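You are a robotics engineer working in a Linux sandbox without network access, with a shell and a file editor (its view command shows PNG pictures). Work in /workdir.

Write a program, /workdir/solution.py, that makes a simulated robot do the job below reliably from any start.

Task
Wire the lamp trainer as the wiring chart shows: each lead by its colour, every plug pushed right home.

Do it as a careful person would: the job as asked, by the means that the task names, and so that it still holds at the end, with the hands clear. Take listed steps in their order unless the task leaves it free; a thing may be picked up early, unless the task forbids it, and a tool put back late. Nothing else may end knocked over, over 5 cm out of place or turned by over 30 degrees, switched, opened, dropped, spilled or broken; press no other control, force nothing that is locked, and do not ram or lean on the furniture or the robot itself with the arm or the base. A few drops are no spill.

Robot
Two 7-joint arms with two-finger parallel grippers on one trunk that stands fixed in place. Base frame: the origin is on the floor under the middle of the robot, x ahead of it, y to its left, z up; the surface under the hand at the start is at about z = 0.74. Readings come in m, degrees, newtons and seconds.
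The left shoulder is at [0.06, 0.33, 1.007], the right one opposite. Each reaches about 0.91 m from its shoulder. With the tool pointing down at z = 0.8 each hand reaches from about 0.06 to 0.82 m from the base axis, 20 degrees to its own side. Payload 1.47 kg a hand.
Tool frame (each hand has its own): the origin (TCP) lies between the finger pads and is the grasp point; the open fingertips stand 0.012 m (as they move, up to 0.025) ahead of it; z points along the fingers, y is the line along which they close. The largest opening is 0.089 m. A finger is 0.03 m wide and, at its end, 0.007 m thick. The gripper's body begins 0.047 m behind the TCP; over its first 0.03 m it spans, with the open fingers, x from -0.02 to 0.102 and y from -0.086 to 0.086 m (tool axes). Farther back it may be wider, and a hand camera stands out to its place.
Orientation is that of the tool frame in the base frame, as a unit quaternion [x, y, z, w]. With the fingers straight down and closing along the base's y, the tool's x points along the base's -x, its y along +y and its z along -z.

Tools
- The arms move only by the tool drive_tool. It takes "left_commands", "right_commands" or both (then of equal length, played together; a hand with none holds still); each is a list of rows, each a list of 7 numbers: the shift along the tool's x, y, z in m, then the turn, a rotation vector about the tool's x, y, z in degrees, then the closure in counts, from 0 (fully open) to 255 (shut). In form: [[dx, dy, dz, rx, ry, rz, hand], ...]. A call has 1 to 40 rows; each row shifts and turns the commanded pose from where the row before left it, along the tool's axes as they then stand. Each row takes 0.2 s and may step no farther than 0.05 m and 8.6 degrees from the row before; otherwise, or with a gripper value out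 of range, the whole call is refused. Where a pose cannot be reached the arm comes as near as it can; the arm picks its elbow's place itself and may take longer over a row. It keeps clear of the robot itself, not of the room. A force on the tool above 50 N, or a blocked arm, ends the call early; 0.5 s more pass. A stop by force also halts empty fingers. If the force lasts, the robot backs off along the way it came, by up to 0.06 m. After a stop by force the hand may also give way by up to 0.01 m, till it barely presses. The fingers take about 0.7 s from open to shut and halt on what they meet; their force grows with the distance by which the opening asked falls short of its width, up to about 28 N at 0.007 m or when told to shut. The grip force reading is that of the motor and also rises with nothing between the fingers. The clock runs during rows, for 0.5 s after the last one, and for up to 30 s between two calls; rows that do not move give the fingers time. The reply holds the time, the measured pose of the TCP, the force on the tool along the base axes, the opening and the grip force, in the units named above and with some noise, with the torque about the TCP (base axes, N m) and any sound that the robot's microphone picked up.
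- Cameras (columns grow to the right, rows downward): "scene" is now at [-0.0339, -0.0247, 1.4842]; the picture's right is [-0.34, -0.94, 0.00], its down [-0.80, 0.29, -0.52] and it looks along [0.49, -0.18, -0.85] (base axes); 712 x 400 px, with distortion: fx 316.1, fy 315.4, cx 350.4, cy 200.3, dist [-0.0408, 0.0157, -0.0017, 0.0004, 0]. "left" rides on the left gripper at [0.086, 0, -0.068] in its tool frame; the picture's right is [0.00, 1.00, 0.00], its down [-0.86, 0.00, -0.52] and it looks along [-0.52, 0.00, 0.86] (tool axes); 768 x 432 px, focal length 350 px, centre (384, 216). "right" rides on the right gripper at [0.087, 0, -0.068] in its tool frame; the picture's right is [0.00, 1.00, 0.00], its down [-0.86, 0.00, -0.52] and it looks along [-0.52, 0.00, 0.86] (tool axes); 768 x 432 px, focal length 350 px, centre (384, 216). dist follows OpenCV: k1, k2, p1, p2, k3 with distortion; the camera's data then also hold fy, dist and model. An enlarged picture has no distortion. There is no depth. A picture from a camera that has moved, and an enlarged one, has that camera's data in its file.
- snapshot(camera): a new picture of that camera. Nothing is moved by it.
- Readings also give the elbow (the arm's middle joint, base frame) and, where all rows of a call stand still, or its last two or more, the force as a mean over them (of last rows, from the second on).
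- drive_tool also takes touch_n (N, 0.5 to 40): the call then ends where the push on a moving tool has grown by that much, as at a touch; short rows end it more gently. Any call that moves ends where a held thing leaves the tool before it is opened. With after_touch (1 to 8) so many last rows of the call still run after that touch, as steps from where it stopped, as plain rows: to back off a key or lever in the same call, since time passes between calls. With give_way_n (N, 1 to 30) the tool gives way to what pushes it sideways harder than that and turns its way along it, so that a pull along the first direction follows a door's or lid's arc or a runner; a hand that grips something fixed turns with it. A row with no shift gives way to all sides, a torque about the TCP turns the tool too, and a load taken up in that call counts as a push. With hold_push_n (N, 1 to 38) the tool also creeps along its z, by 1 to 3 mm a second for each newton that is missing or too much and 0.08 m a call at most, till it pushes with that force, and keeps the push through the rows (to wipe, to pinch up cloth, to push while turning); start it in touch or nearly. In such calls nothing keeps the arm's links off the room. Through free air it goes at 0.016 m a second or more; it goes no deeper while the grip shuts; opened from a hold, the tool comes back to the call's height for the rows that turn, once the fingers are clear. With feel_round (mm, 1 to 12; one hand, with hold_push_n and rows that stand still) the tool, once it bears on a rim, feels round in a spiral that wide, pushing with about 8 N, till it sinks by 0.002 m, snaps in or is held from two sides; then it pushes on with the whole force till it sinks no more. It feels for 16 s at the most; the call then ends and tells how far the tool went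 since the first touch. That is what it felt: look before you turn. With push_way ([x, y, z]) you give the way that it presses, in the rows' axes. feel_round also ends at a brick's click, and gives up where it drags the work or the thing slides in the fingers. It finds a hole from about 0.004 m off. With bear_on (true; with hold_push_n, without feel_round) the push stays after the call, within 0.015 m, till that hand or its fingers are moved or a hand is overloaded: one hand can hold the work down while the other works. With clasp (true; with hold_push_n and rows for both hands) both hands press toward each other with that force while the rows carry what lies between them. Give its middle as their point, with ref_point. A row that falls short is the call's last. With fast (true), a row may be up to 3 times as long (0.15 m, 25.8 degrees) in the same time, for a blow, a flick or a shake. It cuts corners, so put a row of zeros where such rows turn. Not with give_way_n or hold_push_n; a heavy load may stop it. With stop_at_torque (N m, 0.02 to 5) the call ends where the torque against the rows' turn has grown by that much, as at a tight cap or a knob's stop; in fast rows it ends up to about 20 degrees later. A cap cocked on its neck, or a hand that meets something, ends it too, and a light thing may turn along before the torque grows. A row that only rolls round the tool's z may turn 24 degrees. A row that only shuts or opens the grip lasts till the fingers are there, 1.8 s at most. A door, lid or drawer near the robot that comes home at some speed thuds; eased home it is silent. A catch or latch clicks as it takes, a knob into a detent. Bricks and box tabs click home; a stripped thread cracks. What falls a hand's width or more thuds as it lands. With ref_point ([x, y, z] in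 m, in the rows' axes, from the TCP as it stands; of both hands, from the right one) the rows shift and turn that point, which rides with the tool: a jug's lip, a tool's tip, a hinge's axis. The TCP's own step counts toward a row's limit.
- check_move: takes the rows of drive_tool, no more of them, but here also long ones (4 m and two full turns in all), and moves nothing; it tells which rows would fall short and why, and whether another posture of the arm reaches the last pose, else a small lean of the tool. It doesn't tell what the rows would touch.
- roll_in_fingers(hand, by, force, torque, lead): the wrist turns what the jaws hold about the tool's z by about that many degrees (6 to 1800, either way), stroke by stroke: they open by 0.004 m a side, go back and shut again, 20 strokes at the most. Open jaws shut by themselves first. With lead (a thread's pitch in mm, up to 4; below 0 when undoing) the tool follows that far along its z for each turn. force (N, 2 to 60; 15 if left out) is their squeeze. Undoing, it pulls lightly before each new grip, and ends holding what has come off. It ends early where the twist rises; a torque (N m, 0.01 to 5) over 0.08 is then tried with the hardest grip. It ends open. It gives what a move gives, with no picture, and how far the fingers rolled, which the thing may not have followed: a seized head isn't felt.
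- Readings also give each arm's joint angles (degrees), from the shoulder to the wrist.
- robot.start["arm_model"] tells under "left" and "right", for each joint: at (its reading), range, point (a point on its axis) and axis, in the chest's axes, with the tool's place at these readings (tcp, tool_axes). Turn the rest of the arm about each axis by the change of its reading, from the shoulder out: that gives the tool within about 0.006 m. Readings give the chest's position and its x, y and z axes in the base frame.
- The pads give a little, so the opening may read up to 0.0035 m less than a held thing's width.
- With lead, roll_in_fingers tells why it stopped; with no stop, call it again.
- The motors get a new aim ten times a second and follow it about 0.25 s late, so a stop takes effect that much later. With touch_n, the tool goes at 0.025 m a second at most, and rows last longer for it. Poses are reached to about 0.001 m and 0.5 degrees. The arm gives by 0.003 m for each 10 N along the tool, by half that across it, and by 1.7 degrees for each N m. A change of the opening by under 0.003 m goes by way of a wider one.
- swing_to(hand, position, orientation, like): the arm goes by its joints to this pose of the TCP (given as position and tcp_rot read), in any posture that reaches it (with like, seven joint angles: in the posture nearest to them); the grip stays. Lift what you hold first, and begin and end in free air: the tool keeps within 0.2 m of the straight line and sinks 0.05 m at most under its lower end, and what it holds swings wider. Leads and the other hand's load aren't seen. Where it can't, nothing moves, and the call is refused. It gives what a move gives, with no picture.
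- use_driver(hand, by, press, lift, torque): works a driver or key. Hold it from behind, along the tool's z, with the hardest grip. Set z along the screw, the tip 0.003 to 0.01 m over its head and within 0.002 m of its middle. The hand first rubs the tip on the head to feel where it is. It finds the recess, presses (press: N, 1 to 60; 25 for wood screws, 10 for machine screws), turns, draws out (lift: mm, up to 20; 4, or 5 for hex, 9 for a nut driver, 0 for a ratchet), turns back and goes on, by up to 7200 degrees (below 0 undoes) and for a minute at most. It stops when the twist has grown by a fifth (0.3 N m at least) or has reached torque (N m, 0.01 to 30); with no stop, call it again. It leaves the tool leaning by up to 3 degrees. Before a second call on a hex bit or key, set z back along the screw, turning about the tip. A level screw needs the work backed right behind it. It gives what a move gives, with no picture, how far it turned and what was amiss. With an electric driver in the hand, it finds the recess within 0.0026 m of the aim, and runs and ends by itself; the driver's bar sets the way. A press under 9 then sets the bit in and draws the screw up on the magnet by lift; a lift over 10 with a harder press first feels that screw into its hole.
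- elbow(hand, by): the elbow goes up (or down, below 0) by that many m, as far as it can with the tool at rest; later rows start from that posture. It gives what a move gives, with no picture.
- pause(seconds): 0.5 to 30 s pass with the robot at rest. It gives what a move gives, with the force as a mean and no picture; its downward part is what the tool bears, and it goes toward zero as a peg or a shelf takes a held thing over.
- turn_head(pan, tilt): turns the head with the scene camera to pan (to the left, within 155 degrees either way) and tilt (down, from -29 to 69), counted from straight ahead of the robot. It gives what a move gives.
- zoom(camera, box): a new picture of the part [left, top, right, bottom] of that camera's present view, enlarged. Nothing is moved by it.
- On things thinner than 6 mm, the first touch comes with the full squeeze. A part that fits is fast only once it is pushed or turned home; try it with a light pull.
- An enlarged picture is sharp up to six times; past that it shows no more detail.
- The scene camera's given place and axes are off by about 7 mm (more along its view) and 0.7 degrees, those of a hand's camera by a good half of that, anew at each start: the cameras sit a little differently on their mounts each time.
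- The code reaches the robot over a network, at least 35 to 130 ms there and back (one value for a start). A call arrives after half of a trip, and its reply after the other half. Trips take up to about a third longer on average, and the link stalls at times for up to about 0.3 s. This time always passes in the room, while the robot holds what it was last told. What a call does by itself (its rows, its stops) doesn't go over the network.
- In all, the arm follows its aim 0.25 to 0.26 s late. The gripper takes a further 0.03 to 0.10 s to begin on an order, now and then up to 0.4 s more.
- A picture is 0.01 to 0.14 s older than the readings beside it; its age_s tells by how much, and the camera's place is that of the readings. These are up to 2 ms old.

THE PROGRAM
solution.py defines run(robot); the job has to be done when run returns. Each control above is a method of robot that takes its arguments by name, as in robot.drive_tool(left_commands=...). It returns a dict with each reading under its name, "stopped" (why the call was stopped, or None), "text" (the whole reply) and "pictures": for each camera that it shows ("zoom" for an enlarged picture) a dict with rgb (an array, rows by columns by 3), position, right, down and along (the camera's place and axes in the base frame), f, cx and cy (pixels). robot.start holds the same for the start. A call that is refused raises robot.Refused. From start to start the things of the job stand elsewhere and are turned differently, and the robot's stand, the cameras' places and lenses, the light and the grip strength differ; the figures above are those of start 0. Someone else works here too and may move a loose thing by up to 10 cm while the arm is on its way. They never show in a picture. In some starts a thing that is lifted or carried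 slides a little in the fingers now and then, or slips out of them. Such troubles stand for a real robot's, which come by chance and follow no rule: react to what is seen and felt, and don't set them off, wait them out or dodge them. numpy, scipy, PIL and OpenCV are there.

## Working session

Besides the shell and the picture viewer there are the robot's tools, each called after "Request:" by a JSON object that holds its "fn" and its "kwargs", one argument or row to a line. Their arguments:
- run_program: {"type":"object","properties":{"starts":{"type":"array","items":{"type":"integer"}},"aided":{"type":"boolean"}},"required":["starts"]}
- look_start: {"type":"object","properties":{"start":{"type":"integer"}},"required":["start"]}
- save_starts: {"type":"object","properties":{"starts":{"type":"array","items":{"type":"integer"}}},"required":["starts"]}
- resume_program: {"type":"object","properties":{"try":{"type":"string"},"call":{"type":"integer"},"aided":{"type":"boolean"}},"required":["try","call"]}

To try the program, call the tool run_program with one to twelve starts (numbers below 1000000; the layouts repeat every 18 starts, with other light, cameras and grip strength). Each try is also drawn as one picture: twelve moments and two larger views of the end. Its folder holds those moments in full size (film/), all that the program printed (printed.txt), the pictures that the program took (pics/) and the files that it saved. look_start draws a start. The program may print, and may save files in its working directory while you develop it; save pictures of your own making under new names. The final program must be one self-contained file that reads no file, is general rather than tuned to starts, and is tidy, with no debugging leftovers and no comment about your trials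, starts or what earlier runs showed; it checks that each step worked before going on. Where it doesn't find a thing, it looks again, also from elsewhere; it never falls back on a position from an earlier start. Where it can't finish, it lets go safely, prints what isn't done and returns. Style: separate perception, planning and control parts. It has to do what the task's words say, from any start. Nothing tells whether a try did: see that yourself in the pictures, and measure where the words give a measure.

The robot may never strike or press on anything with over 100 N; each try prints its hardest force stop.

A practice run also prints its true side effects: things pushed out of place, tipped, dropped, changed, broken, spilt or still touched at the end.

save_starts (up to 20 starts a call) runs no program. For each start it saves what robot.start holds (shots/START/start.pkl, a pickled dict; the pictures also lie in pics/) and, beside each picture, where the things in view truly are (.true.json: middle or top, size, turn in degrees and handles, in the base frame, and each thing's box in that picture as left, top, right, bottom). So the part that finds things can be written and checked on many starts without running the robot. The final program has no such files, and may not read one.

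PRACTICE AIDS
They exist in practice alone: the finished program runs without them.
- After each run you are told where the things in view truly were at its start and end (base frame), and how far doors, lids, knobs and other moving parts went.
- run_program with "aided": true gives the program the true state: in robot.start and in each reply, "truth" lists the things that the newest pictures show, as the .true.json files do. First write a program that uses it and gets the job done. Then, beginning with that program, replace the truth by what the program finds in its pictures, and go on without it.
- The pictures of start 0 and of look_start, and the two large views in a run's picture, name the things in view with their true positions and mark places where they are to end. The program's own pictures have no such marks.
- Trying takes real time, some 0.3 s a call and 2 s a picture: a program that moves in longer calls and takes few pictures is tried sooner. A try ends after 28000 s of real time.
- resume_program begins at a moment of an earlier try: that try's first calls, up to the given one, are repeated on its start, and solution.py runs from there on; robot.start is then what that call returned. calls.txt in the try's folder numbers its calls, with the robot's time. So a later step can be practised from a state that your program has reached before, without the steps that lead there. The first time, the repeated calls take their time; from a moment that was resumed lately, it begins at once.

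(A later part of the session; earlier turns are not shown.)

```bash
cd /workdir && ls runs | grep 010 && cat > dev/notes.py <<'E'
import sys,re,glob
for a in sys.argv[1:]:
    d=glob.glob('runs/'+a)[0]; print('==',d); line=''
    for l in open(d+'/notes.txt'):
        l=l.rstrip()
        if ' seat ' in l: continue
        l=l.replace('stopped in row','stop').replace('; the commanded pose is now the measured one','').replace(': it sank and bears again, or is held from two sides','').replace(' None','').replace('np.float64','')
        l=re.sub(r'stop \d+ \((left|right) hand\)(; the comm\S*.*)?','',l); l=re.sub(r'  +',' ',l)
        if '] --' in l: print(line); line=l
        else: line+=' |'+(l[:170] if 'Setback' in l or 'sound' in l or 'short' in l else l.split(']',1)[1][:110])
    print(line)
E
python3 dev/notes.py 010_start1 010_start4 010_start5 | cut -c1-520
```

```text
010_start0
010_start1
010_start10
010_start11
010_start13
010_start14
010_start4
010_start5
010_start6
010_start7
010_start8
010_start9
== runs/010_start1

[32] -- plug in green 6 left ([293, 134], 85, 0.99) [85.0, 12.0, 0.0] t 46.7 | look green [1.3 1.2] 0 0.72 | down [-0.6 -0.2 0.7] | slide 1.5 0.012 | push 6 True [ 0.3 -0.8 -1.1] 
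[48] -- move blue 5 left ([266, 43], 81, 0.99) ([278, 117], 81, 1.0) [61.0, 33.0, -13.0] t 78.0 | look blue [2.2 1.2] 1 0.77 | down [ 0.2 -0.6 -0.4] |[55] Setback: the left hand was held up: : the held thing left the tool.
[61] -- move blue 5 left ([268, 36], 73, 0.99) ([289, 108], 73, 1.0) [53.0, 33.0, -13.0] t 99.1 | look blue [0. 1.4] 1 0.77 | down [-0.9 -0.9 -0.3] |[67] Setback: the left hand was held up: : the held thing left the tool.
[73] -- move blue 5 left ([266, 33], 69, 1.0) ([293, 103], 69, 1.0) [19.0, 20.0, 0.0] t 119.1 | look blue [0.8 1.1] 3 0.79 | down [-0.4 -0.7 0. ]
[88] -- plug in blue 5 left ([303, 96], 36, 0.97) [36.0, 12.0, 0.0] t 141.0 | look blue [-0.8 -0.1] -2 0.78 | down [ 0.1 0.8 -0.6] | slide 0.8 0.0121 | push 5 True [ 0.3 -0.4 0. ] 
[105] -- move black 4 left ([185, 127], 99, 0.84) ([190, 97], 99, 1.0) [99.0, 0.0, 13.0] t 170.2 | look black [1.3 0.7] 3 0.57 | down [ 0.7 -0.4 -0.9]
[121] -- plug in black 4 left ([191, 97], 87, 0.86) [87.0, 12.0, 0.0] t 193.3 | look black [0.7 0.1] 0 0.72 | down [ 0.1 0.8 -0.1] | slide 0.7 0.0117 | push 4 True [ 0.2 -0. 0.2] 
[142] -- plug in yellow 2 left ([207, 161], 78, 1.0) [78.0, 12.0, 0.0] t 227.7 | look yellow [0.2 1.6] 2 0.85 | down [-0.5 -0.2 0.5] | slide 0.3 0.012 | push 2 True [ 0.2 -1.1 -0.6] 
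[161] -- plug in yellow 7 right ([-190, 228], -102, 1.0) [-102.0, 12.0, 0.0] t 258.5 | look yellow [ 0.7 -1.4] 0 0.88 | down [ 0.2 -0.2 -0.4] | slide -0.5 0.0119 | push 7 True [ 0.5 -1.2 0.1] ; the com
[178] -- move blue 8 right ([-152, 104], -122, 1.0) ([-194, 95], -72, 1.0) [-122.0, 0.0, 0.0] t 288.3 | look blue [ 1. -0.3] 0 0.82 | down [-0.2 0.4 0.6]
[194] -- plug in blue 8 right ([-194, 96], -93, 1.0) [-93.0, 12.0, 0.0] t 310.6 | look blue [-0.5 -0.8] -2 0.83 | down [ 1.1 -0.6 -0.5] | slide -0.0 0.0123 | push 8 True [ 0.1 -0.6 -0.1] ; the com
[213] -- move green 9 right ([-193, 155], -113, 1.0) ([-154, 171], -88, 1.0) [32.0, 20.0, -13.0] t 342.1 | look green [ 0.5 -0.3] 2 0.67 | down [ 1.5 -0. -0.1] |[220] Setback: the grip on the green plug is 0.0 m wide.
[227] -- move green 9 right ([-198, 147], -105, 1.0) ([-268, 119], -105, 1.0) [40.0, 20.0, -13.0] t 364.1 | look green [ 0. -0.3] 0 0.69 | down [-0.2 -0.1 0.4] |[232] Setback: the grip on the green plug is 0.0001 m wide.
[240] -- move green 9 right ([-198, 143], -107, 1.0) ([-175, 168], -107, 1.0) [38.0, 20.0, -13.0] t 391.7 | look green [-0. -0.6] 0 0.69 | down [-0.4 0.6 0.2] |[245] Setback: the grip on the green plug is 0.0 m wide.
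[253] -- plug in black 10 right ([-251, 202], -95, 0.9) [-95.0, 12.0, 0.0] t 412.6 | look black [-1.3 -0.4] 1 0.67 | down [-0.3 -1.3 0.1] | slide -0.2 0.012 | push 10 True [ 0.5 -0.8 -0. ] ; the com
[271] -- lay anew green 6 right 6 ([-327, 234], -123, 1.0) t 441.3 |[279] sound ['move', 'lay_anew', 'work'] ['heard: pop'] | slide 6.3 0.0122 |[286] Setback: the green plug has slid in the fingers.
[296] -- move green 6 right ([-22, 114], 6, 0.98) ([-74, 184], 6, 1.0) [6.0, 33.0, 8.0] t 503.8 | look green [2.8 1.4] -3 0.71 | down [-0.3 0.5 2.1] touch
[313] -- plug in green 6 right ([-77, 189], 9, 0.96) [9.0, 12.0, 0.0] t 532.5 | look green [-0. 0.4] -1 0.69 | down [ 0. -0.8 0.4] | slide 0.0 0.0121 | push 6 False [0.5 4.8 1.8] ; the com
[330] -- press home green 6 right t 562.6 | press 6 False [ 0.3 6.5 -2.5]
[343] -- press home green 6 right t 585.0 | press 6 True [ 0.5 0.2 -1.3]
[357] -- plug in green 9 right ([-313, 213], -78, 1.0) [-78.0, 12.0, 0.0] t 605.3 | look green [ 0.5 -0.8] -1 0.68 | down [ 1.6 0.5 -0. ] | slide -0.5 0.0118 | push 9 True [ 0.6 -1.5 -0.2] ; the com |[375] short left hand would fall short: row 9, 10 (row 9: the arm is stretched; short by 0.085 m and 5.0 degrees; another posture of the arm reaches the last pose
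[376] -- lay anew red 1 left ([259, 151], 100, 0.97) ([-13, 214], -126, 1.0) [100.0, 12.0, 0.0] t 636.3 | look red [2.8 0.6] 1 0.82 | down [-1.2 -0.6 -0. ] | slide 0.0 0.0121 | push 1 True [ 0.2 -0.8 -0.7] 
[398] -- plug in red 3 right ([3, 212], -62, 0.98) [-62.0, 12.0, 0.0] t 691.4 | look red [-1.8 -0.9] -3 0.87 | down [ 0.7 -0.2 -0.2] | slide 0.2 0.0121 | push 3 True [ 0.4 -0.6 0.1] ; the com | Wired as the chart shows.
== runs/010_start4

[32] -- plug in green 6 left ([162, 185], 87, 0.97) [87.0, 12.0, 0.0] t 46.3 | look green [ 2. -0.6] 2 0.72 | down [-1.2 -0.2 -0.9] | slide -1.2 0.012 | push 6 True [ 0.2 -0.5 0.2] 
[50] -- move blue 5 left ([237, 42], 82, 0.99) ([243, 86], 82, 1.0) [47.0, 33.0, -8.0] t 78.4 | look blue [0.7 0.7] 1 0.76 | down [ 2.8 -0.1 -0.7]
[65] -- plug in blue 5 left ([253, 83], 78, 0.99) [78.0, 12.0, 0.0] t 101.8 | look blue [1. 0.7] 2 0.79 | down [ 0.9 -0.3 0.3] | slide -0.5 0.0121 | push 5 True [-0. -1. -0.7] 
[86] -- plug in black 4 left ([240, 285], 88, 0.96) [88.0, 12.0, 0.0] t 135.4 | look black [-1.3 -1.1] -1 0.76 | down [1.4 0.3 1.9] | slide 0.5 0.0122 | push 4 True [ 0. -0.6 -1. ] 
[108] -- plug in yellow 2 left ([240, 224], 85, 1.0) [85.0, 12.0, 0.0] t 173.7 | look yellow [-0.5 -0.3] 1 0.86 | down [-0.1 0.1 -0.8] touch | slide -0.3 0.0117 | push 2 True [ 0.3 -0.5 0.3] 
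[127] -- plug in yellow 7 right ([-172, 248], -102, 1.0) [-102.0, 12.0, 0.0] t 205.3 | look yellow [ 1.7 -1.3] -1 0.88 | down [0.8 0.3 1.5] | slide 0.0 0.0121 | push 7 True [ 0.3 -1.6 -0.8] ; the com
[148] -- plug in blue 8 right ([-179, 102], -99, 1.0) [-99.0, 12.0, 0.0] t 241.1 | look blue [ 0.5 -1.6] -1 0.84 | down [-0.4 1.4 0.8] | slide -0.2 0.012 | push 8 True [-0.4 -1.3 -1. ] ; the com
[166] -- plug in green 9 right ([-329, 175], -68, 0.99) [-68.0, 12.0, 0.0] t 272.1 | look green [ 0.2 -0.8] -2 0.74 | down [ 1. -0.5 0.9] | slide 1.0 0.0118 | push 9 True [ 0.4 -0.7 -1.4] ; the com
[185] -- plug in black 10 right ([-223, 307], -105, 0.87) [-105.0, 12.0, 0.0] t 303.9 | look black [ 0.3 -0.4] -5 0.55 | down [-0.6 0.8 -0.2] | slide -1.5 0.012 | push 10 True [-0.1 -0.9 -0.5] ; the com
[203] -- lay anew red 1 right ([-334, 243], -110, 1.0) ([-62, 250], -126, 1.0) [-110.0, 12.0, 0.0] t 334.9 | look red [ 2. -0.3] 0 0.81 | down [-0.4 0.3 1.6] | slide 0.5 0.012 | push 1 False [ 0.2 7.1 -1.5]
[226] -- press home red 1 left t 402.9 | press 1 False [ 1. -5.8 3.1]
[238] -- press home red 1 left t 422.1 |[245] Setback: no plug was gripped at socket 1.
[251] -- press home red 1 left t 441.4 | press 1 False [-0.3 7.6 -4.9]
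[267] -- plug in red 3 right ([-52, 243], -75, 0.98) [-75.0, 12.0, 0.0] t 463.8 | look red [-0.3 -0.3] 0 0.85 | down [ 0.3 -1.8 0.6] | slide -0.5 0.0119 | push 3 True [ 0.3 -1.2 -0.2] ; the com
[285] -- press home red 1 left t 497.7 | press 1 False [ 3.1 -3.7 3.4]
[299] -- press home red 1 left t 518.3 | press 1 True [ 0.2 1. -2.3] | Wired as the chart shows.
== runs/010_start5

[34] -- plug in green 6 left ([289, 105], 76, 0.99) [76.0, 12.0, 0.0] t 55.2 | look green [-0.5 1.1] 3 0.7 | down [-0.7 -0.6 -0.8] touch | slide -0.8 0.0119 | push 6 True [-0.6 -0.8 0.3] 
[51] -- move blue 5 left ([303, 56], 79, 1.0) ([311, 101], 79, 1.0) [79.0, 0.0, 0.0] t 85.7 | look blue [1.2 0.7] 0 0.81 | down [ 1.3 -0.9 0.3]
[66] -- plug in blue 5 left ([312, 98], 100, 0.97) [100.0, 12.0, 0.0] t 106.6 | look blue [ 1.5 -0.1] -1 0.78 | down [-0.6 0.2 0.1] | slide -0.3 0.012 | push 5 True [-0.3 -0.8 0.5] 
[85] -- plug in black 4 left ([262, 234], 79, 0.98) [79.0, 12.0, 0.0] t 138.6 | look black [ 1. -0.4] 1 0.74 | down [ 0.8 0.5 -0.1] | slide -0.5 0.0122 | push 4 True [-0.3 -0.3 -0.5] 
[106] -- plug in yellow 2 left ([318, 170], 79, 1.0) [79.0, 12.0, 0.0] t 178.3 | look yellow [-0. 1.1] 2 0.85 | down [ 0.2 0.9 -1. ] | slide -1.0 0.012 | push 2 True [-0.3 -1.1 0.1] 
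[125] -- move yellow 7 right ([-127, 247], -92, 1.0) ([-114, 187], -92, 1.0) [-92.0, 0.0, 8.0] t 209.3 | look yellow [1.5 0.1] 0 0.88 | down [-0.1 -0.4 -0.6]
[141] -- move yellow 7 right ([-115, 190], -74, 1.0) ([-138, 215], -74, 1.0) [-74.0, 0.0, 0.0] t 231.1 | look yellow [ 1. -0.3] -1 0.87 | down [-0.5 0.3 -0.3]
[158] -- move yellow 7 right ([-137, 216], -72, 1.0) ([-132, 249], -72, 1.0) [-72.0, 20.0, 0.0] t 253.0 | look yellow [-0.2 -0.6] -2 0.87 | down [-0.5 0.6 -0.5]
[176] -- move blue 8 right ([-200, 77], -128, 1.0) ([-224, 95], -103, 1.0) [32.0, 0.0, 0.0] t 276.4 | look blue [ 1. -0.4] -1 0.76 | down [-0.5 -0.2 -0.6]
[194] -- move blue 8 right ([-225, 97], -126, 1.0) ([-243, 73], -51, 1.0) [-126.0, 0.0, 8.0] t 301.4 | look blue [1.5 0.4] 0 0.81 | down [ 0.4 0.4 -0.1]
[213] -- move blue 8 right ([-254, 70], -105, 1.0) ([-246, 99], -105, 1.0) [-105.0, 0.0, 0.0] t 327.9 | look blue [1.2 0.2] 0 0.82 | down [ 0.8 0.7 -0.1]
[229] -- plug in blue 8 right ([-246, 98], -114, 1.0) [-114.0, 12.0, 0.0] t 348.8 | look blue [1. 0.4] -1 0.82 | down [ 0.7 0.9 -0.6] | slide 0.8 0.012 | push 8 True [-0.7 -0.2 -0.2] ; the com
[250] -- plug in green 9 right ([-191, 191], -48, 0.99) [-48.0, 12.0, 0.0] t 383.5 | look green [-0.2 -0.3] -1 0.75 | down [ 0. -0.6 0.4] | slide 1.8 0.0121 | push 9 True [ 0. 0.4 -0.6] ; the com
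[267] -- plug in yellow 7 right ([-134, 254], -86, 1.0) [-86.0, 12.0, 0.0] t 412.5 | look yellow [1.7 0.4] -1 0.88 | down [ 0.3 1.2 -0.4] | slide 0.5 0.0119 | push 7 True [-0.6 -0. 0.1] ; the com
[286] -- plug in black 10 right ([-197, 306], -95, 0.92) [-95.0, 12.0, 0.0] t 444.4 | look black [0.3 0.6] -6 0.7 | down [ 0.9 -0.2 -0.9] touch | slide 0.5 0.012 | push 10 True [-0.4 -0.3 0.2] ; the com
[306] -- lay anew red 3 right ([-267, 160], -98, 1.0) ([-164, 250], -126, 1.0) [-98.0, 12.0, 0.0] t 477.5 | look red [0.7 0.2] -1 0.84 | down [-0.8 -0.3 -0. ] | slide 0.5 0.012 | push 3 True [-0.4 -0.3 -0.2] ; the com
[327] -- plug in red 1 right ([-151, 248], -86, 0.99) [-86.0, 12.0, 0.0] t 531.4 | look red [-0.3 0.2] 1 0.86 | down [0.7 0.2 0.4] | slide 1.3 0.0118 | push 1 True [-0.2 0.6 -0.2] ; the com | Wired as the chart shows.
```

```bash
cd /workdir && cat > dev/seats.py <<'E'
import sys,glob,numpy as np,collections
for d in sorted(glob.glob('runs/'+sys.argv[1])):
    S=collections.defaultdict(list)
    for l in open(d+'/notes.txt'):
        if ' seat ' in l:
            w=l.split(); S[int(w[2])].append((float(w[3]),float(w[4])))
    print(d[-7:],' '.join('%d:%.1f..%.1f/%.2f'%(k,min(g for g,_ in v),max(g for g,_ in v),min(s for _,s in v)) for k,v in sorted(S.items())))
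E
python3 dev/seats.py '010_*'; grep -h " slide " runs/010_*/notes.txt | awk '{printf "%s ", $3}'; echo; grep -c "push .* False" runs/010_*/notes.txt; grep -h "sound" runs/010_*/notes.txt | cut -c1-150
```

```text
_start0 1:-0.8..-0.8/0.80 2:-0.5..-0.2/0.86 3:-0.8..-0.5/0.80 4:-2.0..-2.0/0.56 5:-0.5..-0.2/0.80 6:-0.5..-0.2/0.72 7:-0.5..-0.2/0.85 8:-0.2..-0.2/0.80 9:-0.5..-0.2/0.72 10:-2.0..-2.0/0.59
_start1 1:-0.8..-0.8/0.80 2:-0.8..-0.5/0.86 3:-0.8..-0.8/0.80 4:-2.0..-2.0/0.54 5:-0.8..-0.5/0.82 6:-1.0..7.0/0.72 7:-0.8..-0.5/0.85 8:-0.8..-0.5/0.80 9:-0.8..-0.8/0.72 10:-2.0..-2.0/0.58
start10 1:-1.2..-1.2/0.78 2:-0.8..-0.5/0.83 3:-1.0..-1.0/0.77 4:-2.0..-2.0/0.56 5:-0.5..-0.5/0.78 6:-0.5..-0.5/0.71 7:-0.2..-0.2/0.84 8:-0.5..-0.2/0.79 9:-0.5..-0.2/0.72 10:-2.0..-1.8/0.57
start11 1:-1.2..-1.2/0.77 2:-0.8..-0.5/0.83 3:-0.2..6.0/0.76 4:-2.0..-2.0/0.54 5:-0.8..-0.2/0.79 6:-0.8..-0.5/0.71 7:-0.5..-0.5/0.84 8:-0.5..-0.2/0.79 9:-0.5..-0.5/0.72 10:-2.0..-2.0/0.53
start13 1:-1.5..-1.2/0.75 2:-1.0..-0.8/0.82 3:-1.2..-1.0/0.75 4:-2.0..-2.0/0.51 5:-0.8..-0.5/0.77 6:-0.8..-0.8/0.70 7:-0.8..-0.5/0.83 8:-0.8..-0.5/0.78 9:-0.5..-0.5/0.71 10:-2.0..-2.0/0.54
start14 1:-0.8..-0.8/0.79 2:-0.8..-0.5/0.85 3:-0.5..-0.5/0.79 4:-2.0..-2.0/0.58 5:-0.8..-0.5/0.81 6:-0.8..-0.8/0.72 7:-0.8..-0.5/0.85 8:-0.5..-0.5/0.80 9:-0.5..-0.5/0.73 10:-2.0..-2.0/0.60
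_start4 1:-1.0..8.5/0.77 2:-0.8..-0.5/0.85 3:-1.0..-1.0/0.78 4:-2.0..-2.0/0.54 5:-0.8..-0.5/0.81 6:-0.8..-0.5/0.73 7:-0.8..-0.5/0.86 8:-0.8..-0.5/0.81 9:-0.5..-0.5/0.74 10:-2.0..-2.0/0.59
_start5 1:-0.5..-0.5/0.78 2:-0.5..-0.5/0.85 3:-0.5..-0.5/0.78 4:-2.0..-2.0/0.55 5:-0.8..-0.5/0.81 6:-0.8..-0.5/0.72 7:-0.5..-0.2/0.86 8:-0.8..-0.5/0.80 9:-0.8..-0.5/0.73 10:-2.0..-2.0/0.57
_start6 1:-2.0..-2.0/0.75 2:-2.0..-0.5/0.85 3:-2.0..-1.0/0.78 4:-2.0..-2.0/0.46 5:-2.0..-0.5/0.81 6:-1.5..-0.2/0.72 7:-1.5..-0.5/0.86 8:-1.2..-0.5/0.81 9:-1.0..-0.2/0.74 10:-2.0..-2.0/0.62
_start7 1:-0.8..-0.8/0.80 2:-0.8..-0.5/0.86 3:-0.8..-0.8/0.79 4:-2.0..-2.0/0.57 5:-0.8..-0.5/0.81 6:-0.5..-0.5/0.73 7:0.5..0.8/0.87 8:-0.5..-0.5/0.81 9:-0.8..-0.5/0.74 10:-2.0..-2.0/0.59
_start8 1:-1.0..-0.5/0.78 2:-0.5..-0.2/0.85 3:-0.5..-0.5/0.79 4:-2.0..-2.0/0.57 5:-0.5..-0.5/0.81 6:-0.8..-0.5/0.73 7:-0.5..-0.5/0.86 8:-0.8..-0.5/0.80 9:-0.5..-0.5/0.72 10:-2.0..-2.0/0.60
_start9 1:-1.0..-1.0/0.80 2:-1.0..-0.8/0.86 3:-1.2..-1.0/0.79 4:-2.0..-2.0/0.57 5:-0.8..-0.5/0.82 6:-0.8..-0.8/0.72 7:-0.8..-0.8/0.85 8:-1.0..-0.8/0.80 9:-0.8..-0.8/0.73 10:-2.0..-2.0/0.58
-0.0 -0.8 -0.2 1.0 -0.3 0.7 0.5 0.8 0.7 0.7 1.5 0.8 0.7 0.3 -0.5 -0.0 -0.2 6.3 0.0 -0.5 0.0 0.2 0.8 0.5 -0.2 0.5 0.5 0.0 -0.5 0.0 0.3 -0.7 0.5 0.3 0.0 0.3 0.3 0.5 0.5 0.8 -1.0 0.8 -0.2 0.8 0.0 0.0 0.5 1.3 0.3 -0.2 0.0 0.8 0.0 1.3 0.0 1.0 0.0 -0.7 -0.2 0.0 -1.0 0.5 -0.2 -1.2 -0.5 0.5 -0.3 0.0 -0.2 1.0 -1.5 0.5 -0.5 -0.8 -0.3 -0.5 -1.0 0.8 1.8 0.5 0.5 0.5 1.3 0.0 0.0 -0.2 1.3 -0.3 0.2 -0.3 -1.0 0.8 0.5 0.5 2.5 0.3 0.5 -0.0 0.2 -0.3 -0.8 1.0 -0.2 0.2 -0.3 -0.5 0.3 -0.2 0.5 0.5 0.2 0.3 0.8 0.0 0.3 0.3 0.0 -0.5 1.3 0.8 0.3 0.8 0.3 
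runs/010_start0/notes.txt:0
runs/010_start1/notes.txt:1
runs/010_start10/notes.txt:0
runs/010_start11/notes.txt:1
runs/010_start13/notes.txt:0
runs/010_start14/notes.txt:0
runs/010_start4/notes.txt:1
runs/010_start5/notes.txt:0
runs/010_start6/notes.txt:0
runs/010_start7/notes.txt:0
runs/010_start8/notes.txt:0
runs/010_start9/notes.txt:0
[279] sound ['move', 'lay_anew', 'work'] ['heard: pop']
[319] sound ['move', 'lay_anew', 'work'] ['heard: pop']
```

```bash
cd /workdir && wc -l src/*.py && cat src/a_head.py && cat src/b_see.py
```

```text
  114 src/a_head.py
  422 src/b_see.py
  413 src/c_plan.py
  169 src/d_ctl.py
  288 src/e_job.py
 1406 total
"""Wires the lamp trainer as its wiring chart shows.

Perception finds the socket row, reads the chart and finds the plugs.  Planning
picks the next plug, hand and path so that no lead gets tied into another.
Control moves the arms and checks each step.  Lengths are in m, angles in degrees.
"""

import itertools
from collections import Counter
from dataclasses import dataclass, replace

import cv2
import numpy as np
from scipy import ndimage
from scipy.optimize import least_squares
from scipy.spatial import cKDTree
from scipy.spatial.transform import Rotation

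# ------------------------------------------------------------------ the things

COLOURS = ("red", "yellow", "green", "blue", "black")
SIDES = {"left": 1, "right": -1}
UP = np.array([0.0, 0.0, 1.0])
ROUGH_TABLE = 0.74

SOCKETS = tuple(range(1, 11))
RED_SOCKETS = (1, 3, 5, 7)
SOCKET_PITCH = 0.051
SOCKET_HEIGHT = 0.045
SOCKET_RADIUS = 0.008
TRAINER_HALF_WIDTH = 0.265
TRAINER_DEPTH = 0.102
TRAINER_HEIGHT = 0.134
LAMP_LATERAL = -0.153

# Places along a plug's axis, counted from its middle toward the pin.
PLUG_TAIL, PLUG_FACE, PLUG_TIP = -0.027, 0.011, 0.027
PLUG_RADIUS = 0.006
PLUG_PROFILE = ((PLUG_FACE, 0.005), (0.010, PLUG_RADIUS), (-0.015, PLUG_RADIUS), (-0.019, 0.004))
CABLE_RADIUS = 0.002
CABLE_LENGTH = 0.41


def direction(heading):
    return np.array([np.cos(np.radians(heading)), np.sin(np.radians(heading)), 0.0])


def heading_of(vector):
    return float(np.degrees(np.arctan2(vector[1], vector[0])))


def wrap(angle):
    return (angle + 180.0) % 360.0 - 180.0


def unit(vector):
    return vector / np.linalg.norm(vector, axis=-1, keepdims=True)


def socket_lateral(number):
    return SOCKET_PITCH * (5.5 - number)


@dataclass(frozen=True)
class Panel:
    """The trainer's front: the middle of its socket row and the heading into it."""

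    centre: np.ndarray
    heading: float

    @property
    def axes(self):
        """Rows: to the left along the panel, out of the panel, up."""
        return np.array([direction(self.heading + 90), -direction(self.heading), UP])

    @property
    def table(self):
        return self.centre[2] - SOCKET_HEIGHT

    def point(self, lateral, out=0.0, up=0.0):
        return self.centre + np.stack(np.broadcast_arrays(lateral, out, up), -1) @ self.axes

    def on_table(self, lateral, out, height=PLUG_RADIUS):
        return self.point(lateral, out, height - SOCKET_HEIGHT)

    def socket(self, number):
        return self.point(socket_lateral(number))

    def local(self, points):
        return (np.asarray(points) - self.centre) @ self.axes.T


@dataclass(frozen=True)
class Plug:
    """A loose plug: its middle and the heading of its pin."""

    colour: str
    centre: np.ndarray
    heading: float
    score: float = 1.0

    def point(self, along, across=0.0):
        along, across = np.broadcast_arrays(along, across)
        return (self.centre + along[..., None] * direction(self.heading)
                + across[..., None] * direction(self.heading + 90))

    def local(self, points):
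        """How far these points lie along and across the plug."""
        offsets = np.asarray(points) - self.centre
        return offsets @ direction(self.heading), offsets @ direction(self.heading + 90)

    def same_as(self, other):
        return self.colour == other.colour and np.linalg.norm(self.centre - other.centre) < 0.02


# ------------------------------------------------------------------ perception

class View:
    """A picture with its camera's place, corrected by the camera's mounting error."""

    def __init__(self, picture, mount=np.zeros(6)):
        self.picture = picture
        given = np.array([picture["right"], picture["down"], picture["along"]], float)
        self.axes = Rotation.from_rotvec(mount[3:]).as_matrix() @ given
        self.position = np.asarray(picture["position"], float) + mount[:3] @ given
        self.focal = float(picture["f"])
        self.middle = np.array([picture["cx"], picture["cy"]], float)
        self.rgb = picture["rgb"]

    def project(self, points):
        local = (np.asarray(points) - self.position) @ self.axes.T
        return self.middle + self.focal * local[..., :2] / np.maximum(local[..., 2:], 1e-3)

    def shows(self, points, margin=0.0):
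        pixels = self.project(points)
        size = np.array(self.rgb.shape[1::-1])
        return np.all((pixels > margin) & (pixels < size - margin), axis=-1)

    def sample(self, points):
        """The colours at these points in space, as floats."""
        pixels = (self.project(points) - 0.5).astype(np.float32)
        return cv2.remap(self.rgb.astype(np.float32), pixels[..., 0], pixels[..., 1],
                         cv2.INTER_LINEAR, borderMode=cv2.BORDER_REPLICATE)


def ramp(value, low, high):
    return np.clip((value - low) / (high - low), 0.0, 1.0)


def colour_shares(rgb, grey):
    """How well each pixel fits each lead colour, from 0 to 1, beside a given grey."""
    red, green, blue = np.moveaxis(rgb / grey, -1, 0)
    top = np.maximum(np.maximum(red, green), blue)
    scale = top + 0.08
    spread = (top - np.minimum(np.minimum(red, green), blue)) / scale
    return {
        "red": ramp((red - np.maximum(green, blue)) / scale, 0.25, 0.5) * ramp(green / scale, 0.5, 0.4),
        "yellow": ramp((np.minimum(red, green) - blue) / scale, 0.15, 0.35) * ramp(green / scale, 0.45, 0.55),
        "green": ramp((green - np.maximum(red, blue)) / scale, 0.1, 0.3),
        "blue": ramp((blue - np.maximum(red, green)) / scale, 0.12, 0.35),
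        "black": ramp(top, 0.72, 0.42) * ramp(spread, 0.42, 0.28),
    }


def colour_strength(rgb, grey, colour):
    """A measure of one colour that is linear in the pixel values, so that blur leaves edges in place."""
    weights = {"red": (1, -0.5, -0.5), "yellow": (0.5, 0.5, -1), "green": (-0.75, 1, -0.25),
               "blue": (-0.75, -0.25, 1), "black": (-0.33, -0.34, -0.33)}[colour]
    return ((rgb / grey - 1) @ np.array(weights)).astype(np.float32)


def ground_grey(rgb):
    """The colour of the plain ground that fills most of a picture."""
    pixels = rgb.reshape(-1, 3)[::5].astype(np.float32)
    top = pixels.max(axis=1)
    plain = pixels[(top - pixels.min(axis=1) < 0.3 * top) & (top > 50)]
    return np.median(plain if len(plain) else pixels, axis=0) + 1.0


def find_panel(view):
    """Looks for the socket row: red and dark discs at their pitch on a light panel."""
    cell = 0.002
    xs, ys = np.arange(0.25, 0.85, cell), np.arange(-0.6, 0.6, cell)
    grid = np.stack(np.broadcast_arrays(xs[:, None], ys[None, :], ROUGH_TABLE + SOCKET_HEIGHT), -1)
    rgb = view.sample(grid)

    def spots(image):
        inner = cv2.blur(image, (5, 3))
        beside = np.maximum(np.roll(inner, 8, axis=1), np.roll(inner, -8, axis=1))
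        return cv2.dilate(np.clip(inner - beside, 0, 0.5), np.ones((2, 2), np.uint8))

    grey = ground_grey(rgb)
    red = spots(colour_shares(rgb, grey)["red"].astype(np.float32))
    dark = spots(-(rgb[..., 1] / grey[1]).astype(np.float32))
    best = (0.0, None)
    for heading in np.arange(-35.0, 35.1, 0.5):
        total = np.zeros_like(red)
        for number in SOCKETS:
            shift = -np.round(direction(heading + 90)[:2] * socket_lateral(number) / cell).astype(int)
            total += np.roll(red if number in RED_SOCKETS else 0.6 * dark, shift, axis=(0, 1))
        where = np.unravel_index(np.argmax(total), total.shape)
        if total[where] > best[0]:
            best = (total[where], Panel(grid[where], float(heading)))
    return best[1] if best[0] > 1.5 else None


def fit_disc(view, panel, lateral, up):
    """The middle of a socket's disc near this place on the panel, or None."""
    angles = np.linspace(0, 2 * np.pi, 36, endpoint=False)
    rays = np.stack([np.cos(angles), np.sin(angles)], -1)
    middle = np.array([lateral, up])
    for reach in (0.003, 0.0015):
        radii = SOCKET_RADIUS + np.arange(-reach, reach, 0.0001)
        places = middle + rays[:, None] * radii[None, :, None]
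        points = panel.point(places[..., 0], 0.0, places[..., 1])
        if not view.shows(points).all():
            return None
        rise = ndimage.gaussian_filter1d(view.sample(points)[..., 1], 4, axis=1, order=1, mode="nearest")
        edge = radii[np.argmax(rise, axis=1)]
        clear = rise.max(axis=1) > max(0.8, 0.3 * np.percentile(rise.max(axis=1), 80))
        if clear.sum() < 20:
            return None
        rim = middle + rays[clear] * edge[clear, None]
        fit = least_squares(lambda p: np.linalg.norm(rim - p[:2], axis=1) - p[2],
                            np.r_[middle, SOCKET_RADIUS], loss="cauchy", f_scale=0.0002, x_scale=0.001)
        middle = fit.x[:2]
    if np.sum(np.abs(fit.fun) < 0.0004) < 25 or abs(fit.x[2] - SOCKET_RADIUS) > 0.0008:
        return None
    return middle


def find_sockets(view, panel, numbers, slack):
    """The pixels of those empty sockets that show within slack of where they should."""
    cell, half = 0.001, 11
    room = int(slack / cell) + 5
    steps = np.arange(-room - half, room + half + 1) * cell
    span = np.arange(-half, half + 1) * cell
    disc = ramp(np.hypot(span[:, None], span[None, :]), SOCKET_RADIUS - cell, SOCKET_RADIUS + cell)
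    matches = {}
    for number in numbers:
        if view.shows(panel.socket(number), 8):
            patch = view.sample(panel.point(socket_lateral(number) + steps[:, None], 0.0, steps[None, :]))
            match = cv2.matchTemplate(patch[..., 1], disc.astype(np.float32), cv2.TM_CCOEFF_NORMED)
            matches[number] = np.clip(match, 0, 1) ** 3
    if not matches:
        return {}
    together = sum(ndimage.maximum_filter(match, 5) for match in matches.values())[5:-5, 5:-5]
    row, column = np.unravel_index(np.argmax(together), together.shape)
    found = {}
    for number, match in matches.items():
        near = match[row:row + 11, column:column + 11]
        shift = (np.array(np.unravel_index(np.argmax(near), near.shape)) + (row, column) - room) * cell
        middle = fit_disc(view, panel, socket_lateral(number) + shift[0], shift[1]) if near.max() > 0.15 else None
        if middle is not None:
            found[number] = view.project(panel.point(middle[0], 0.0, middle[1]))
    return found


class Calibration:
    """Fits the panel's pose and the cameras' mounting errors to all sockets seen."""

    SPREAD = {"scene": (0.006, 0.008), "left": (0.003, 0.005), "right": (0.003, 0.005)}

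    def __init__(self, panel):
        self.panel = panel
        self.mounts = {camera: np.zeros(6) for camera in self.SPREAD}
        self.sightings = []

    def view(self, camera, picture):
        return View(picture, self.mounts[camera])

    def add(self, camera, picture, slack):
        found = find_sockets(self.view(camera, picture), self.panel, SOCKETS, slack)
        if len(found) >= 2:
            self.sightings.append((camera, picture, np.array(list(found)), np.array(list(found.values()))))
            self.solve()
        return len(found)

    def misfit(self, panel, mounts):
        """Per picture, how far each socket shows from where it should, in mm at the socket."""
        errors = []
        for camera, picture, numbers, pixels in self.sightings:
            view, points = View(picture, mounts[camera]), panel.socket(numbers)
            depth = (points - view.position) @ view.axes[2]
            errors.append((view.project(points) - pixels) * (1000 * depth / view.focal)[:, None])
        return errors

    def solve(self):
        def unpack(x):
            return Panel(x[:3], float(np.degrees(x[3]))), dict(zip(self.SPREAD, x[4:].reshape(-1, 6)))

        def residuals(x):
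            errors = np.concatenate(self.misfit(*unpack(x))).ravel() / 0.15
            softened = errors / (1 + (errors / 2) ** 2) ** 0.4
            return np.r_[softened, x[4:] / spread, (x[2] - SOCKET_HEIGHT - ROUGH_TABLE) / 0.02]

        spread = np.repeat(list(self.SPREAD.values()), 3)
        start = np.r_[self.panel.centre, np.radians(self.panel.heading), np.concatenate(list(self.mounts.values()))]
        self.panel, self.mounts = unpack(least_squares(residuals, start, x_scale=0.005, max_nfev=60).x)


def terminal_rings(rgb):
    """The middles of the small closed rings in a picture."""
    grey = rgb.max(axis=2).astype(np.float32) / 2 + rgb.min(axis=2) / 2
    paper = cv2.dilate(cv2.GaussianBlur(grey, (0, 0), 1.5), np.ones((15, 15), np.uint8))
    rings = []
    for level in (0.6, 0.7, 0.8):
        count, _, stats, middles = cv2.connectedComponentsWithStats((grey > level * paper).astype(np.uint8), connectivity=4)
        for (_, _, width, height, area), middle in zip(stats[1:count], middles[1:count]):
            round_hole = 20 <= area <= 900 and 0.65 < width / height < 1.55 and area > 0.62 * width * height
            if round_hole and all(np.linalg.norm(middle - other) > 3 for other in rings):
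                rings.append(middle)
    return np.array(rings).reshape(-1, 2)


def ring_rows(rings):
    """Yields the rows of ten evenly spaced rings, each from left to right."""
    for first, second in itertools.permutations(rings, 2):
        step = second - first
        if not (15 < step[0] < 90 and abs(step[1]) < 0.6 * step[0]):
            continue
        row = [first, second]
        while len(row) < len(SOCKETS):
            misses = np.linalg.norm(rings - (2 * row[-1] - row[-2]), axis=1)
            if misses.min() > 0.1 * step[0]:
                break
            row.append(rings[np.argmin(misses)])
        if len(row) == len(SOCKETS):
            yield np.array(row)


def read_chart(rgb):
    """Maps each colour to its two socket numbers, by the line under each terminal."""
    for row in ring_rows(terminal_rings(rgb)):
        pitch = np.linalg.norm(row[-1] - row[0]) / (len(row) - 1)
        downs, sides = np.linspace(0.3, 0.7, 7) * pitch, np.linspace(-0.3, 0.3, 25) * pitch
        wiring = {colour: [] for colour in COLOURS}
        for number, (x, y) in zip(SOCKETS, row):
            columns, rows = np.meshgrid(x + sides, y + downs)
            patch = cv2.remap(rgb, columns.astype(np.float32), rows.astype(np.float32), cv2.INTER_LINEAR)
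            shares = colour_shares(patch.astype(np.float32), ground_grey(patch))
            strength = {colour: np.median(np.sort(share, axis=1)[:, -3:].mean(axis=1)) for colour, share in shares.items()}
            colour = max(COLOURS, key=lambda name: strength[name] * (0.6 if name == "black" else 1.0))
            if strength[colour] > 0.4:
                wiring[colour].append(number)
        if all(len(numbers) == 2 for numbers in wiring.values()):
            return {colour: tuple(numbers) for colour, numbers in wiring.items()}
    return None


def hidden_by_trainer(view, panel, points):
    low = np.array([-TRAINER_HALF_WIDTH - 0.005, -TRAINER_DEPTH - 0.005, -SOCKET_HEIGHT])
    high = np.array([TRAINER_HALF_WIDTH + 0.005, 0.007, TRAINER_HEIGHT - SOCKET_HEIGHT + 0.003])
    eye = panel.local(view.position)
    rays = panel.local(points) - eye + 1e-9
    near, far = np.sort([(low - eye) / rays, (high - eye) / rays], axis=0)
    return near.max(axis=-1) < np.minimum(far.min(axis=-1), 1.0)


def round_kernel(size):
    return cv2.getStructuringElement(cv2.MORPH_ELLIPSE, (size, size))


class TableMap:
    """Where each lead colour shows on the table, seen from above in the panel's axes."""

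    CELL = 0.001

    def __init__(self, view, panel, laterals, outs):
        self.panel = panel
        self.corner = np.array([laterals[0], outs[0]])
        lateral, out = np.meshgrid(np.arange(*laterals, self.CELL), np.arange(*outs, self.CELL), indexing="ij")
        points = panel.on_table(lateral, out)
        self.rgb = view.sample(points)
        seen = view.shows(points) & ~hidden_by_trainer(view, panel, points)
        grey = ground_grey(self.rgb[seen] if seen.any() else self.rgb)
        self.top = self.table_top(self.rgb / grey, seen)
        light = cv2.medianBlur(np.clip(self.rgb.mean(axis=2), 0, 255).astype(np.uint8), 45) / grey.mean()
        grey = grey * np.clip(light, 0.6, 1.25)[..., None]
        self.shares = {}
        for colour, fit in colour_shares(self.rgb, grey).items():
            strength = colour_strength(self.rgb, grey, colour)
            peak = cv2.dilate(cv2.blur(strength * (fit > 0.5), (3, 3)), np.ones((9, 9), np.uint8))
            low, high = (0.55, 0.8) if colour == "black" else (0.3, 0.65)
            self.shares[colour] = np.minimum(fit, ramp(strength / np.maximum(peak, 0.2), low, high)) * self.top
        self.drop_shadows()
        self.insets = ndimage.distance_transform_edt(np.pad(self.top, 1))[1:-1, 1:-1] * self.CELL

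    @staticmethod
    def table_top(tint, seen):
        """The largest plain, light area, with the leads that lie on it."""
        top = tint.max(axis=2)
        plain = (seen & (top > 0.45) & (top - tint.min(axis=2) < 0.36 * top)).astype(np.uint8)
        plain = cv2.morphologyEx(plain, cv2.MORPH_OPEN, round_kernel(5))
        labels, count = ndimage.label(cv2.morphologyEx(plain, cv2.MORPH_CLOSE, round_kernel(33)))
        if count == 0:
            return seen
        return ndimage.binary_fill_holes(labels == 1 + np.argmax(np.bincount(labels.ravel())[1:])) & seen

    def drop_shadows(self):
        """The dark seam along a coloured lead is its shadow, not the black lead."""
        coloured = sum(share for colour, share in self.shares.items() if colour != "black") > 0.5
        bodies = cv2.morphologyEx(coloured.astype(np.uint8), cv2.MORPH_OPEN, round_kernel(9))
        seams = cv2.dilate(bodies, round_kernel(15)) | cv2.dilate(coloured.astype(np.uint8), round_kernel(5))
        self.shares["black"] = self.shares["black"] * (1 - 0.7 * seams.astype(np.float32))

    def look_up(self, image, points):
        cells = (self.panel.local(points)[..., :2] - self.corner) / self.CELL
        return ndimage.map_coordinates(image, np.moveaxis(cells, -1, 0), order=1)

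    def inset(self, points):
        """How far these points lie inside the open part of the table."""
        return self.look_up(self.insets, points)

    def lead_points(self, colour):
        """Points on the upper side of whatever shows in this colour."""
        mask = cv2.morphologyEx((self.shares[colour] > 0.45).astype(np.uint8), cv2.MORPH_OPEN, np.ones((2, 2), np.uint8))
        places = self.corner + 2 * self.CELL * np.argwhere(mask[::2, ::2])
        return self.panel.on_table(places[:, 0], places[:, 1], 2.5 * CABLE_RADIUS)

    def likeness(self, plug, shifts):
        """How much each shifted plug looks right: a thick body, bare flanks and pin, a cable behind."""
        def share(along, across):
            points = plug.point(np.array(along)[:, None], np.array(across)[None, :])
            return self.look_up(self.shares[plug.colour], points + shifts[:, None, None])

        body = np.linspace(-0.014, 0.009, 7)
        filled = share(body, [-0.004, -0.002, 0, 0.002, 0.004]).mean(axis=(1, 2))
        flanks = share(body, [-0.0095, 0.0095]).mean(axis=1)
        ahead = share([0.015, 0.018, 0.022], [-0.005, -0.003, 0, 0.003, 0.005]).mean(axis=(1, 2))
        neck = share([-0.019, -0.022, -0.025], [-0.001, 0.001]).mean(axis=(1, 2))
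        tail = share([-0.03, -0.035, -0.04], np.linspace(-0.005, 0.005, 7))
        cable = tail.max(axis=2).mean(axis=1) - tail[..., [0, -1]].min(axis=2).mean(axis=1)
        return filled - 0.35 * flanks.sum(axis=1) - 0.5 * ahead + 0.2 * (neck - 1) + 0.3 * (cable - 1)

    def best_plug(self, colour, centre, headings, reach, step):
        steps = np.arange(-reach, reach + step / 2, step)
        best = None
        for heading in headings:
            plug = Plug(colour, centre, wrap(heading))
            shifts = plug.point(steps[:, None], steps[None, ::2] / 3).reshape(-1, 3) - centre
            scores = self.likeness(plug, shifts)
            if best is None or scores.max() > best.score:
                best = replace(plug, centre=centre + shifts[np.argmax(scores)], score=float(scores.max()))
        return best

    def plugs(self, colour):
        """The loose plugs of this colour, the surest first."""
        share = self.shares[colour]
        thick = cv2.blur(share, (9, 9)) - cv2.blur(share, (31, 31))
        thick = cv2.GaussianBlur(thick, (0, 0), 3) * (cv2.blur(share, (31, 31)) < 0.55)
        found = []
        for cell in np.argwhere((thick > 0.27) & (thick == ndimage.maximum_filter(thick, 15))):
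            centre = self.panel.on_table(*(self.corner + cell * self.CELL))
            plug = self.best_plug(colour, centre, range(0, 360, 12), 0.012, 0.003)
            if plug.score > 0.25:
                plug = self.best_plug(colour, plug.centre, plug.heading + np.arange(-9, 10, 1.5), 0.003, 0.001)
                found.append(plug)
        kept = []
        for plug in sorted(found, key=lambda plug: -plug.score):
            if plug.score > 0.45 and not any(plug.same_as(other) for other in kept):
                kept.append(plug)
        return kept


def plug_outline(view, centre, axis):
    """Points on a plug's outline, counted from its middle, and the outward normals there in the picture."""
    side = unit(np.cross(axis, centre - view.position))
    angles = np.linspace(0, 2 * np.pi, 32, endpoint=False)[:, None]
    ring = np.cos(angles) * side + np.sin(angles) * np.cross(axis, side)
    points = np.concatenate([along * axis + radius * ring for along, radius in PLUG_PROFILE])
    hull = cv2.convexHull(view.project(centre + points).astype(np.float32), returnPoints=False).ravel()
    hull = points[np.r_[hull, hull[0]]]
    lengths = np.r_[0, np.cumsum(np.linalg.norm(np.diff(view.project(centre + hull), axis=0), axis=1))]
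    points = np.stack([np.interp(np.linspace(0, lengths[-1], 64, endpoint=False), lengths, part) for part in hull.T], -1)
    tangents = np.roll(points, -1, axis=0) - np.roll(points, 1, axis=0)
    free = (points @ axis > -0.01) | (np.abs(points @ side) > 0.004)
    alongs = np.linspace(-0.022, PLUG_TAIL, 4)[:, None]
    points = np.concatenate([points[free]] + [alongs * axis + sign * (0.0058 + alongs / 8) * side for sign in (-1, 1)])
    tangents = np.r_[unit(tangents[free]), np.tile(axis, (8, 1))]
    pixels = view.project(centre + points)
    normals = unit(view.project(centre + points + 0.0001 * tangents) - pixels)[:, ::-1] * (1, -1)
    return points, normals * np.sign(np.sum(normals * (pixels - view.project(centre)), axis=1, keepdims=True))


class Edges:
    """The edges of one colour in a picture, to match a plug's outline against."""

    def __init__(self, view, colour, near):
        self.view = view
        image = colour_strength(view.rgb, ground_grey(view.rgb), colour)
        blur = max(0.0004 * view.focal / ((near - view.position) @ view.axes[2]), 1.0)
        self.slopes = np.stack([blur * ndimage.gaussian_filter(image, blur, order=order) for order in ((0, 1), (1, 0))], -1)

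    def best_match(self, centre, axes, shifts):
        """The share of the outline that lies on edges, with the axis and shift that make it largest."""
        best = (-1.0, None, None)
        for axis in axes:
            points, normals = plug_outline(self.view, centre, axis)
            pixels = (self.view.project(centre + shifts[:, None] + points) - 0.5).astype(np.float32)
            slopes = cv2.remap(self.slopes, pixels[..., 0], pixels[..., 1], cv2.INTER_LINEAR)
            scores = np.mean(np.clip(-np.sum(slopes * normals, axis=-1), 0, None) ** 2
                             / (np.sum(slopes ** 2, axis=-1) + 0.04 * np.linalg.norm(slopes, axis=-1) + 1e-6), axis=1)
            if scores.max() > best[0]:
                best = (float(scores.max()), axis, shifts[np.argmax(scores)])
        return best


def span(reach, step):
    return np.arange(-reach, reach + step / 2, step)


def locate_plug(view, plug):
    """The exact pose of a plug near the given one, from a close picture; its score tells how well it fits."""
    edges = Edges(view, plug.colour, plug.centre)
    either_way = np.r_[span(24, 4), 180 + span(24, 4)]
    for turns, reach, step in ((either_way, 0.014, 0.001), (span(3, 1), 0.0015, 0.00025)):
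        shifts = plug.point(span(reach, step)[:, None], span(0.7 * reach, step)[None, :]).reshape(-1, 3) - plug.centre
        score, axis, shift = edges.best_match(plug.centre, [direction(plug.heading + turn) for turn in turns], shifts)
        plug = Plug(plug.colour, plug.centre + shift, heading_of(axis), score)
    return plug


def seat_gap(view, panel, number, colour):
    """How far a plug's face stands off its socket, and how well the plug's outline fits there."""
    centre = panel.point(socket_lateral(number), PLUG_FACE)
    shifts = panel.point(span(0.001, 0.00025)[:, None], np.arange(-0.002, 0.013, 0.00025)[None, :]).reshape(-1, 3)
    axes = [direction(panel.heading + turn) for turn in span(3, 1.5)]
    score, _, shift = Edges(view, colour, centre).best_match(centre, axes, shifts - panel.centre)
    return float(shift @ panel.axes[1]), score


def slide_in_fingers(view, colour, centre, axis):
    """How far along its axis a held plug shows from where it should."""
    shifts = span(0.014, 0.00025)[:, None, None] * axis + span(0.001, 0.0005)[:, None] * view.axes[0]
    return float(Edges(view, colour, centre).best_match(centre, [axis], shifts.reshape(-1, 3))[2] @ axis)
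```

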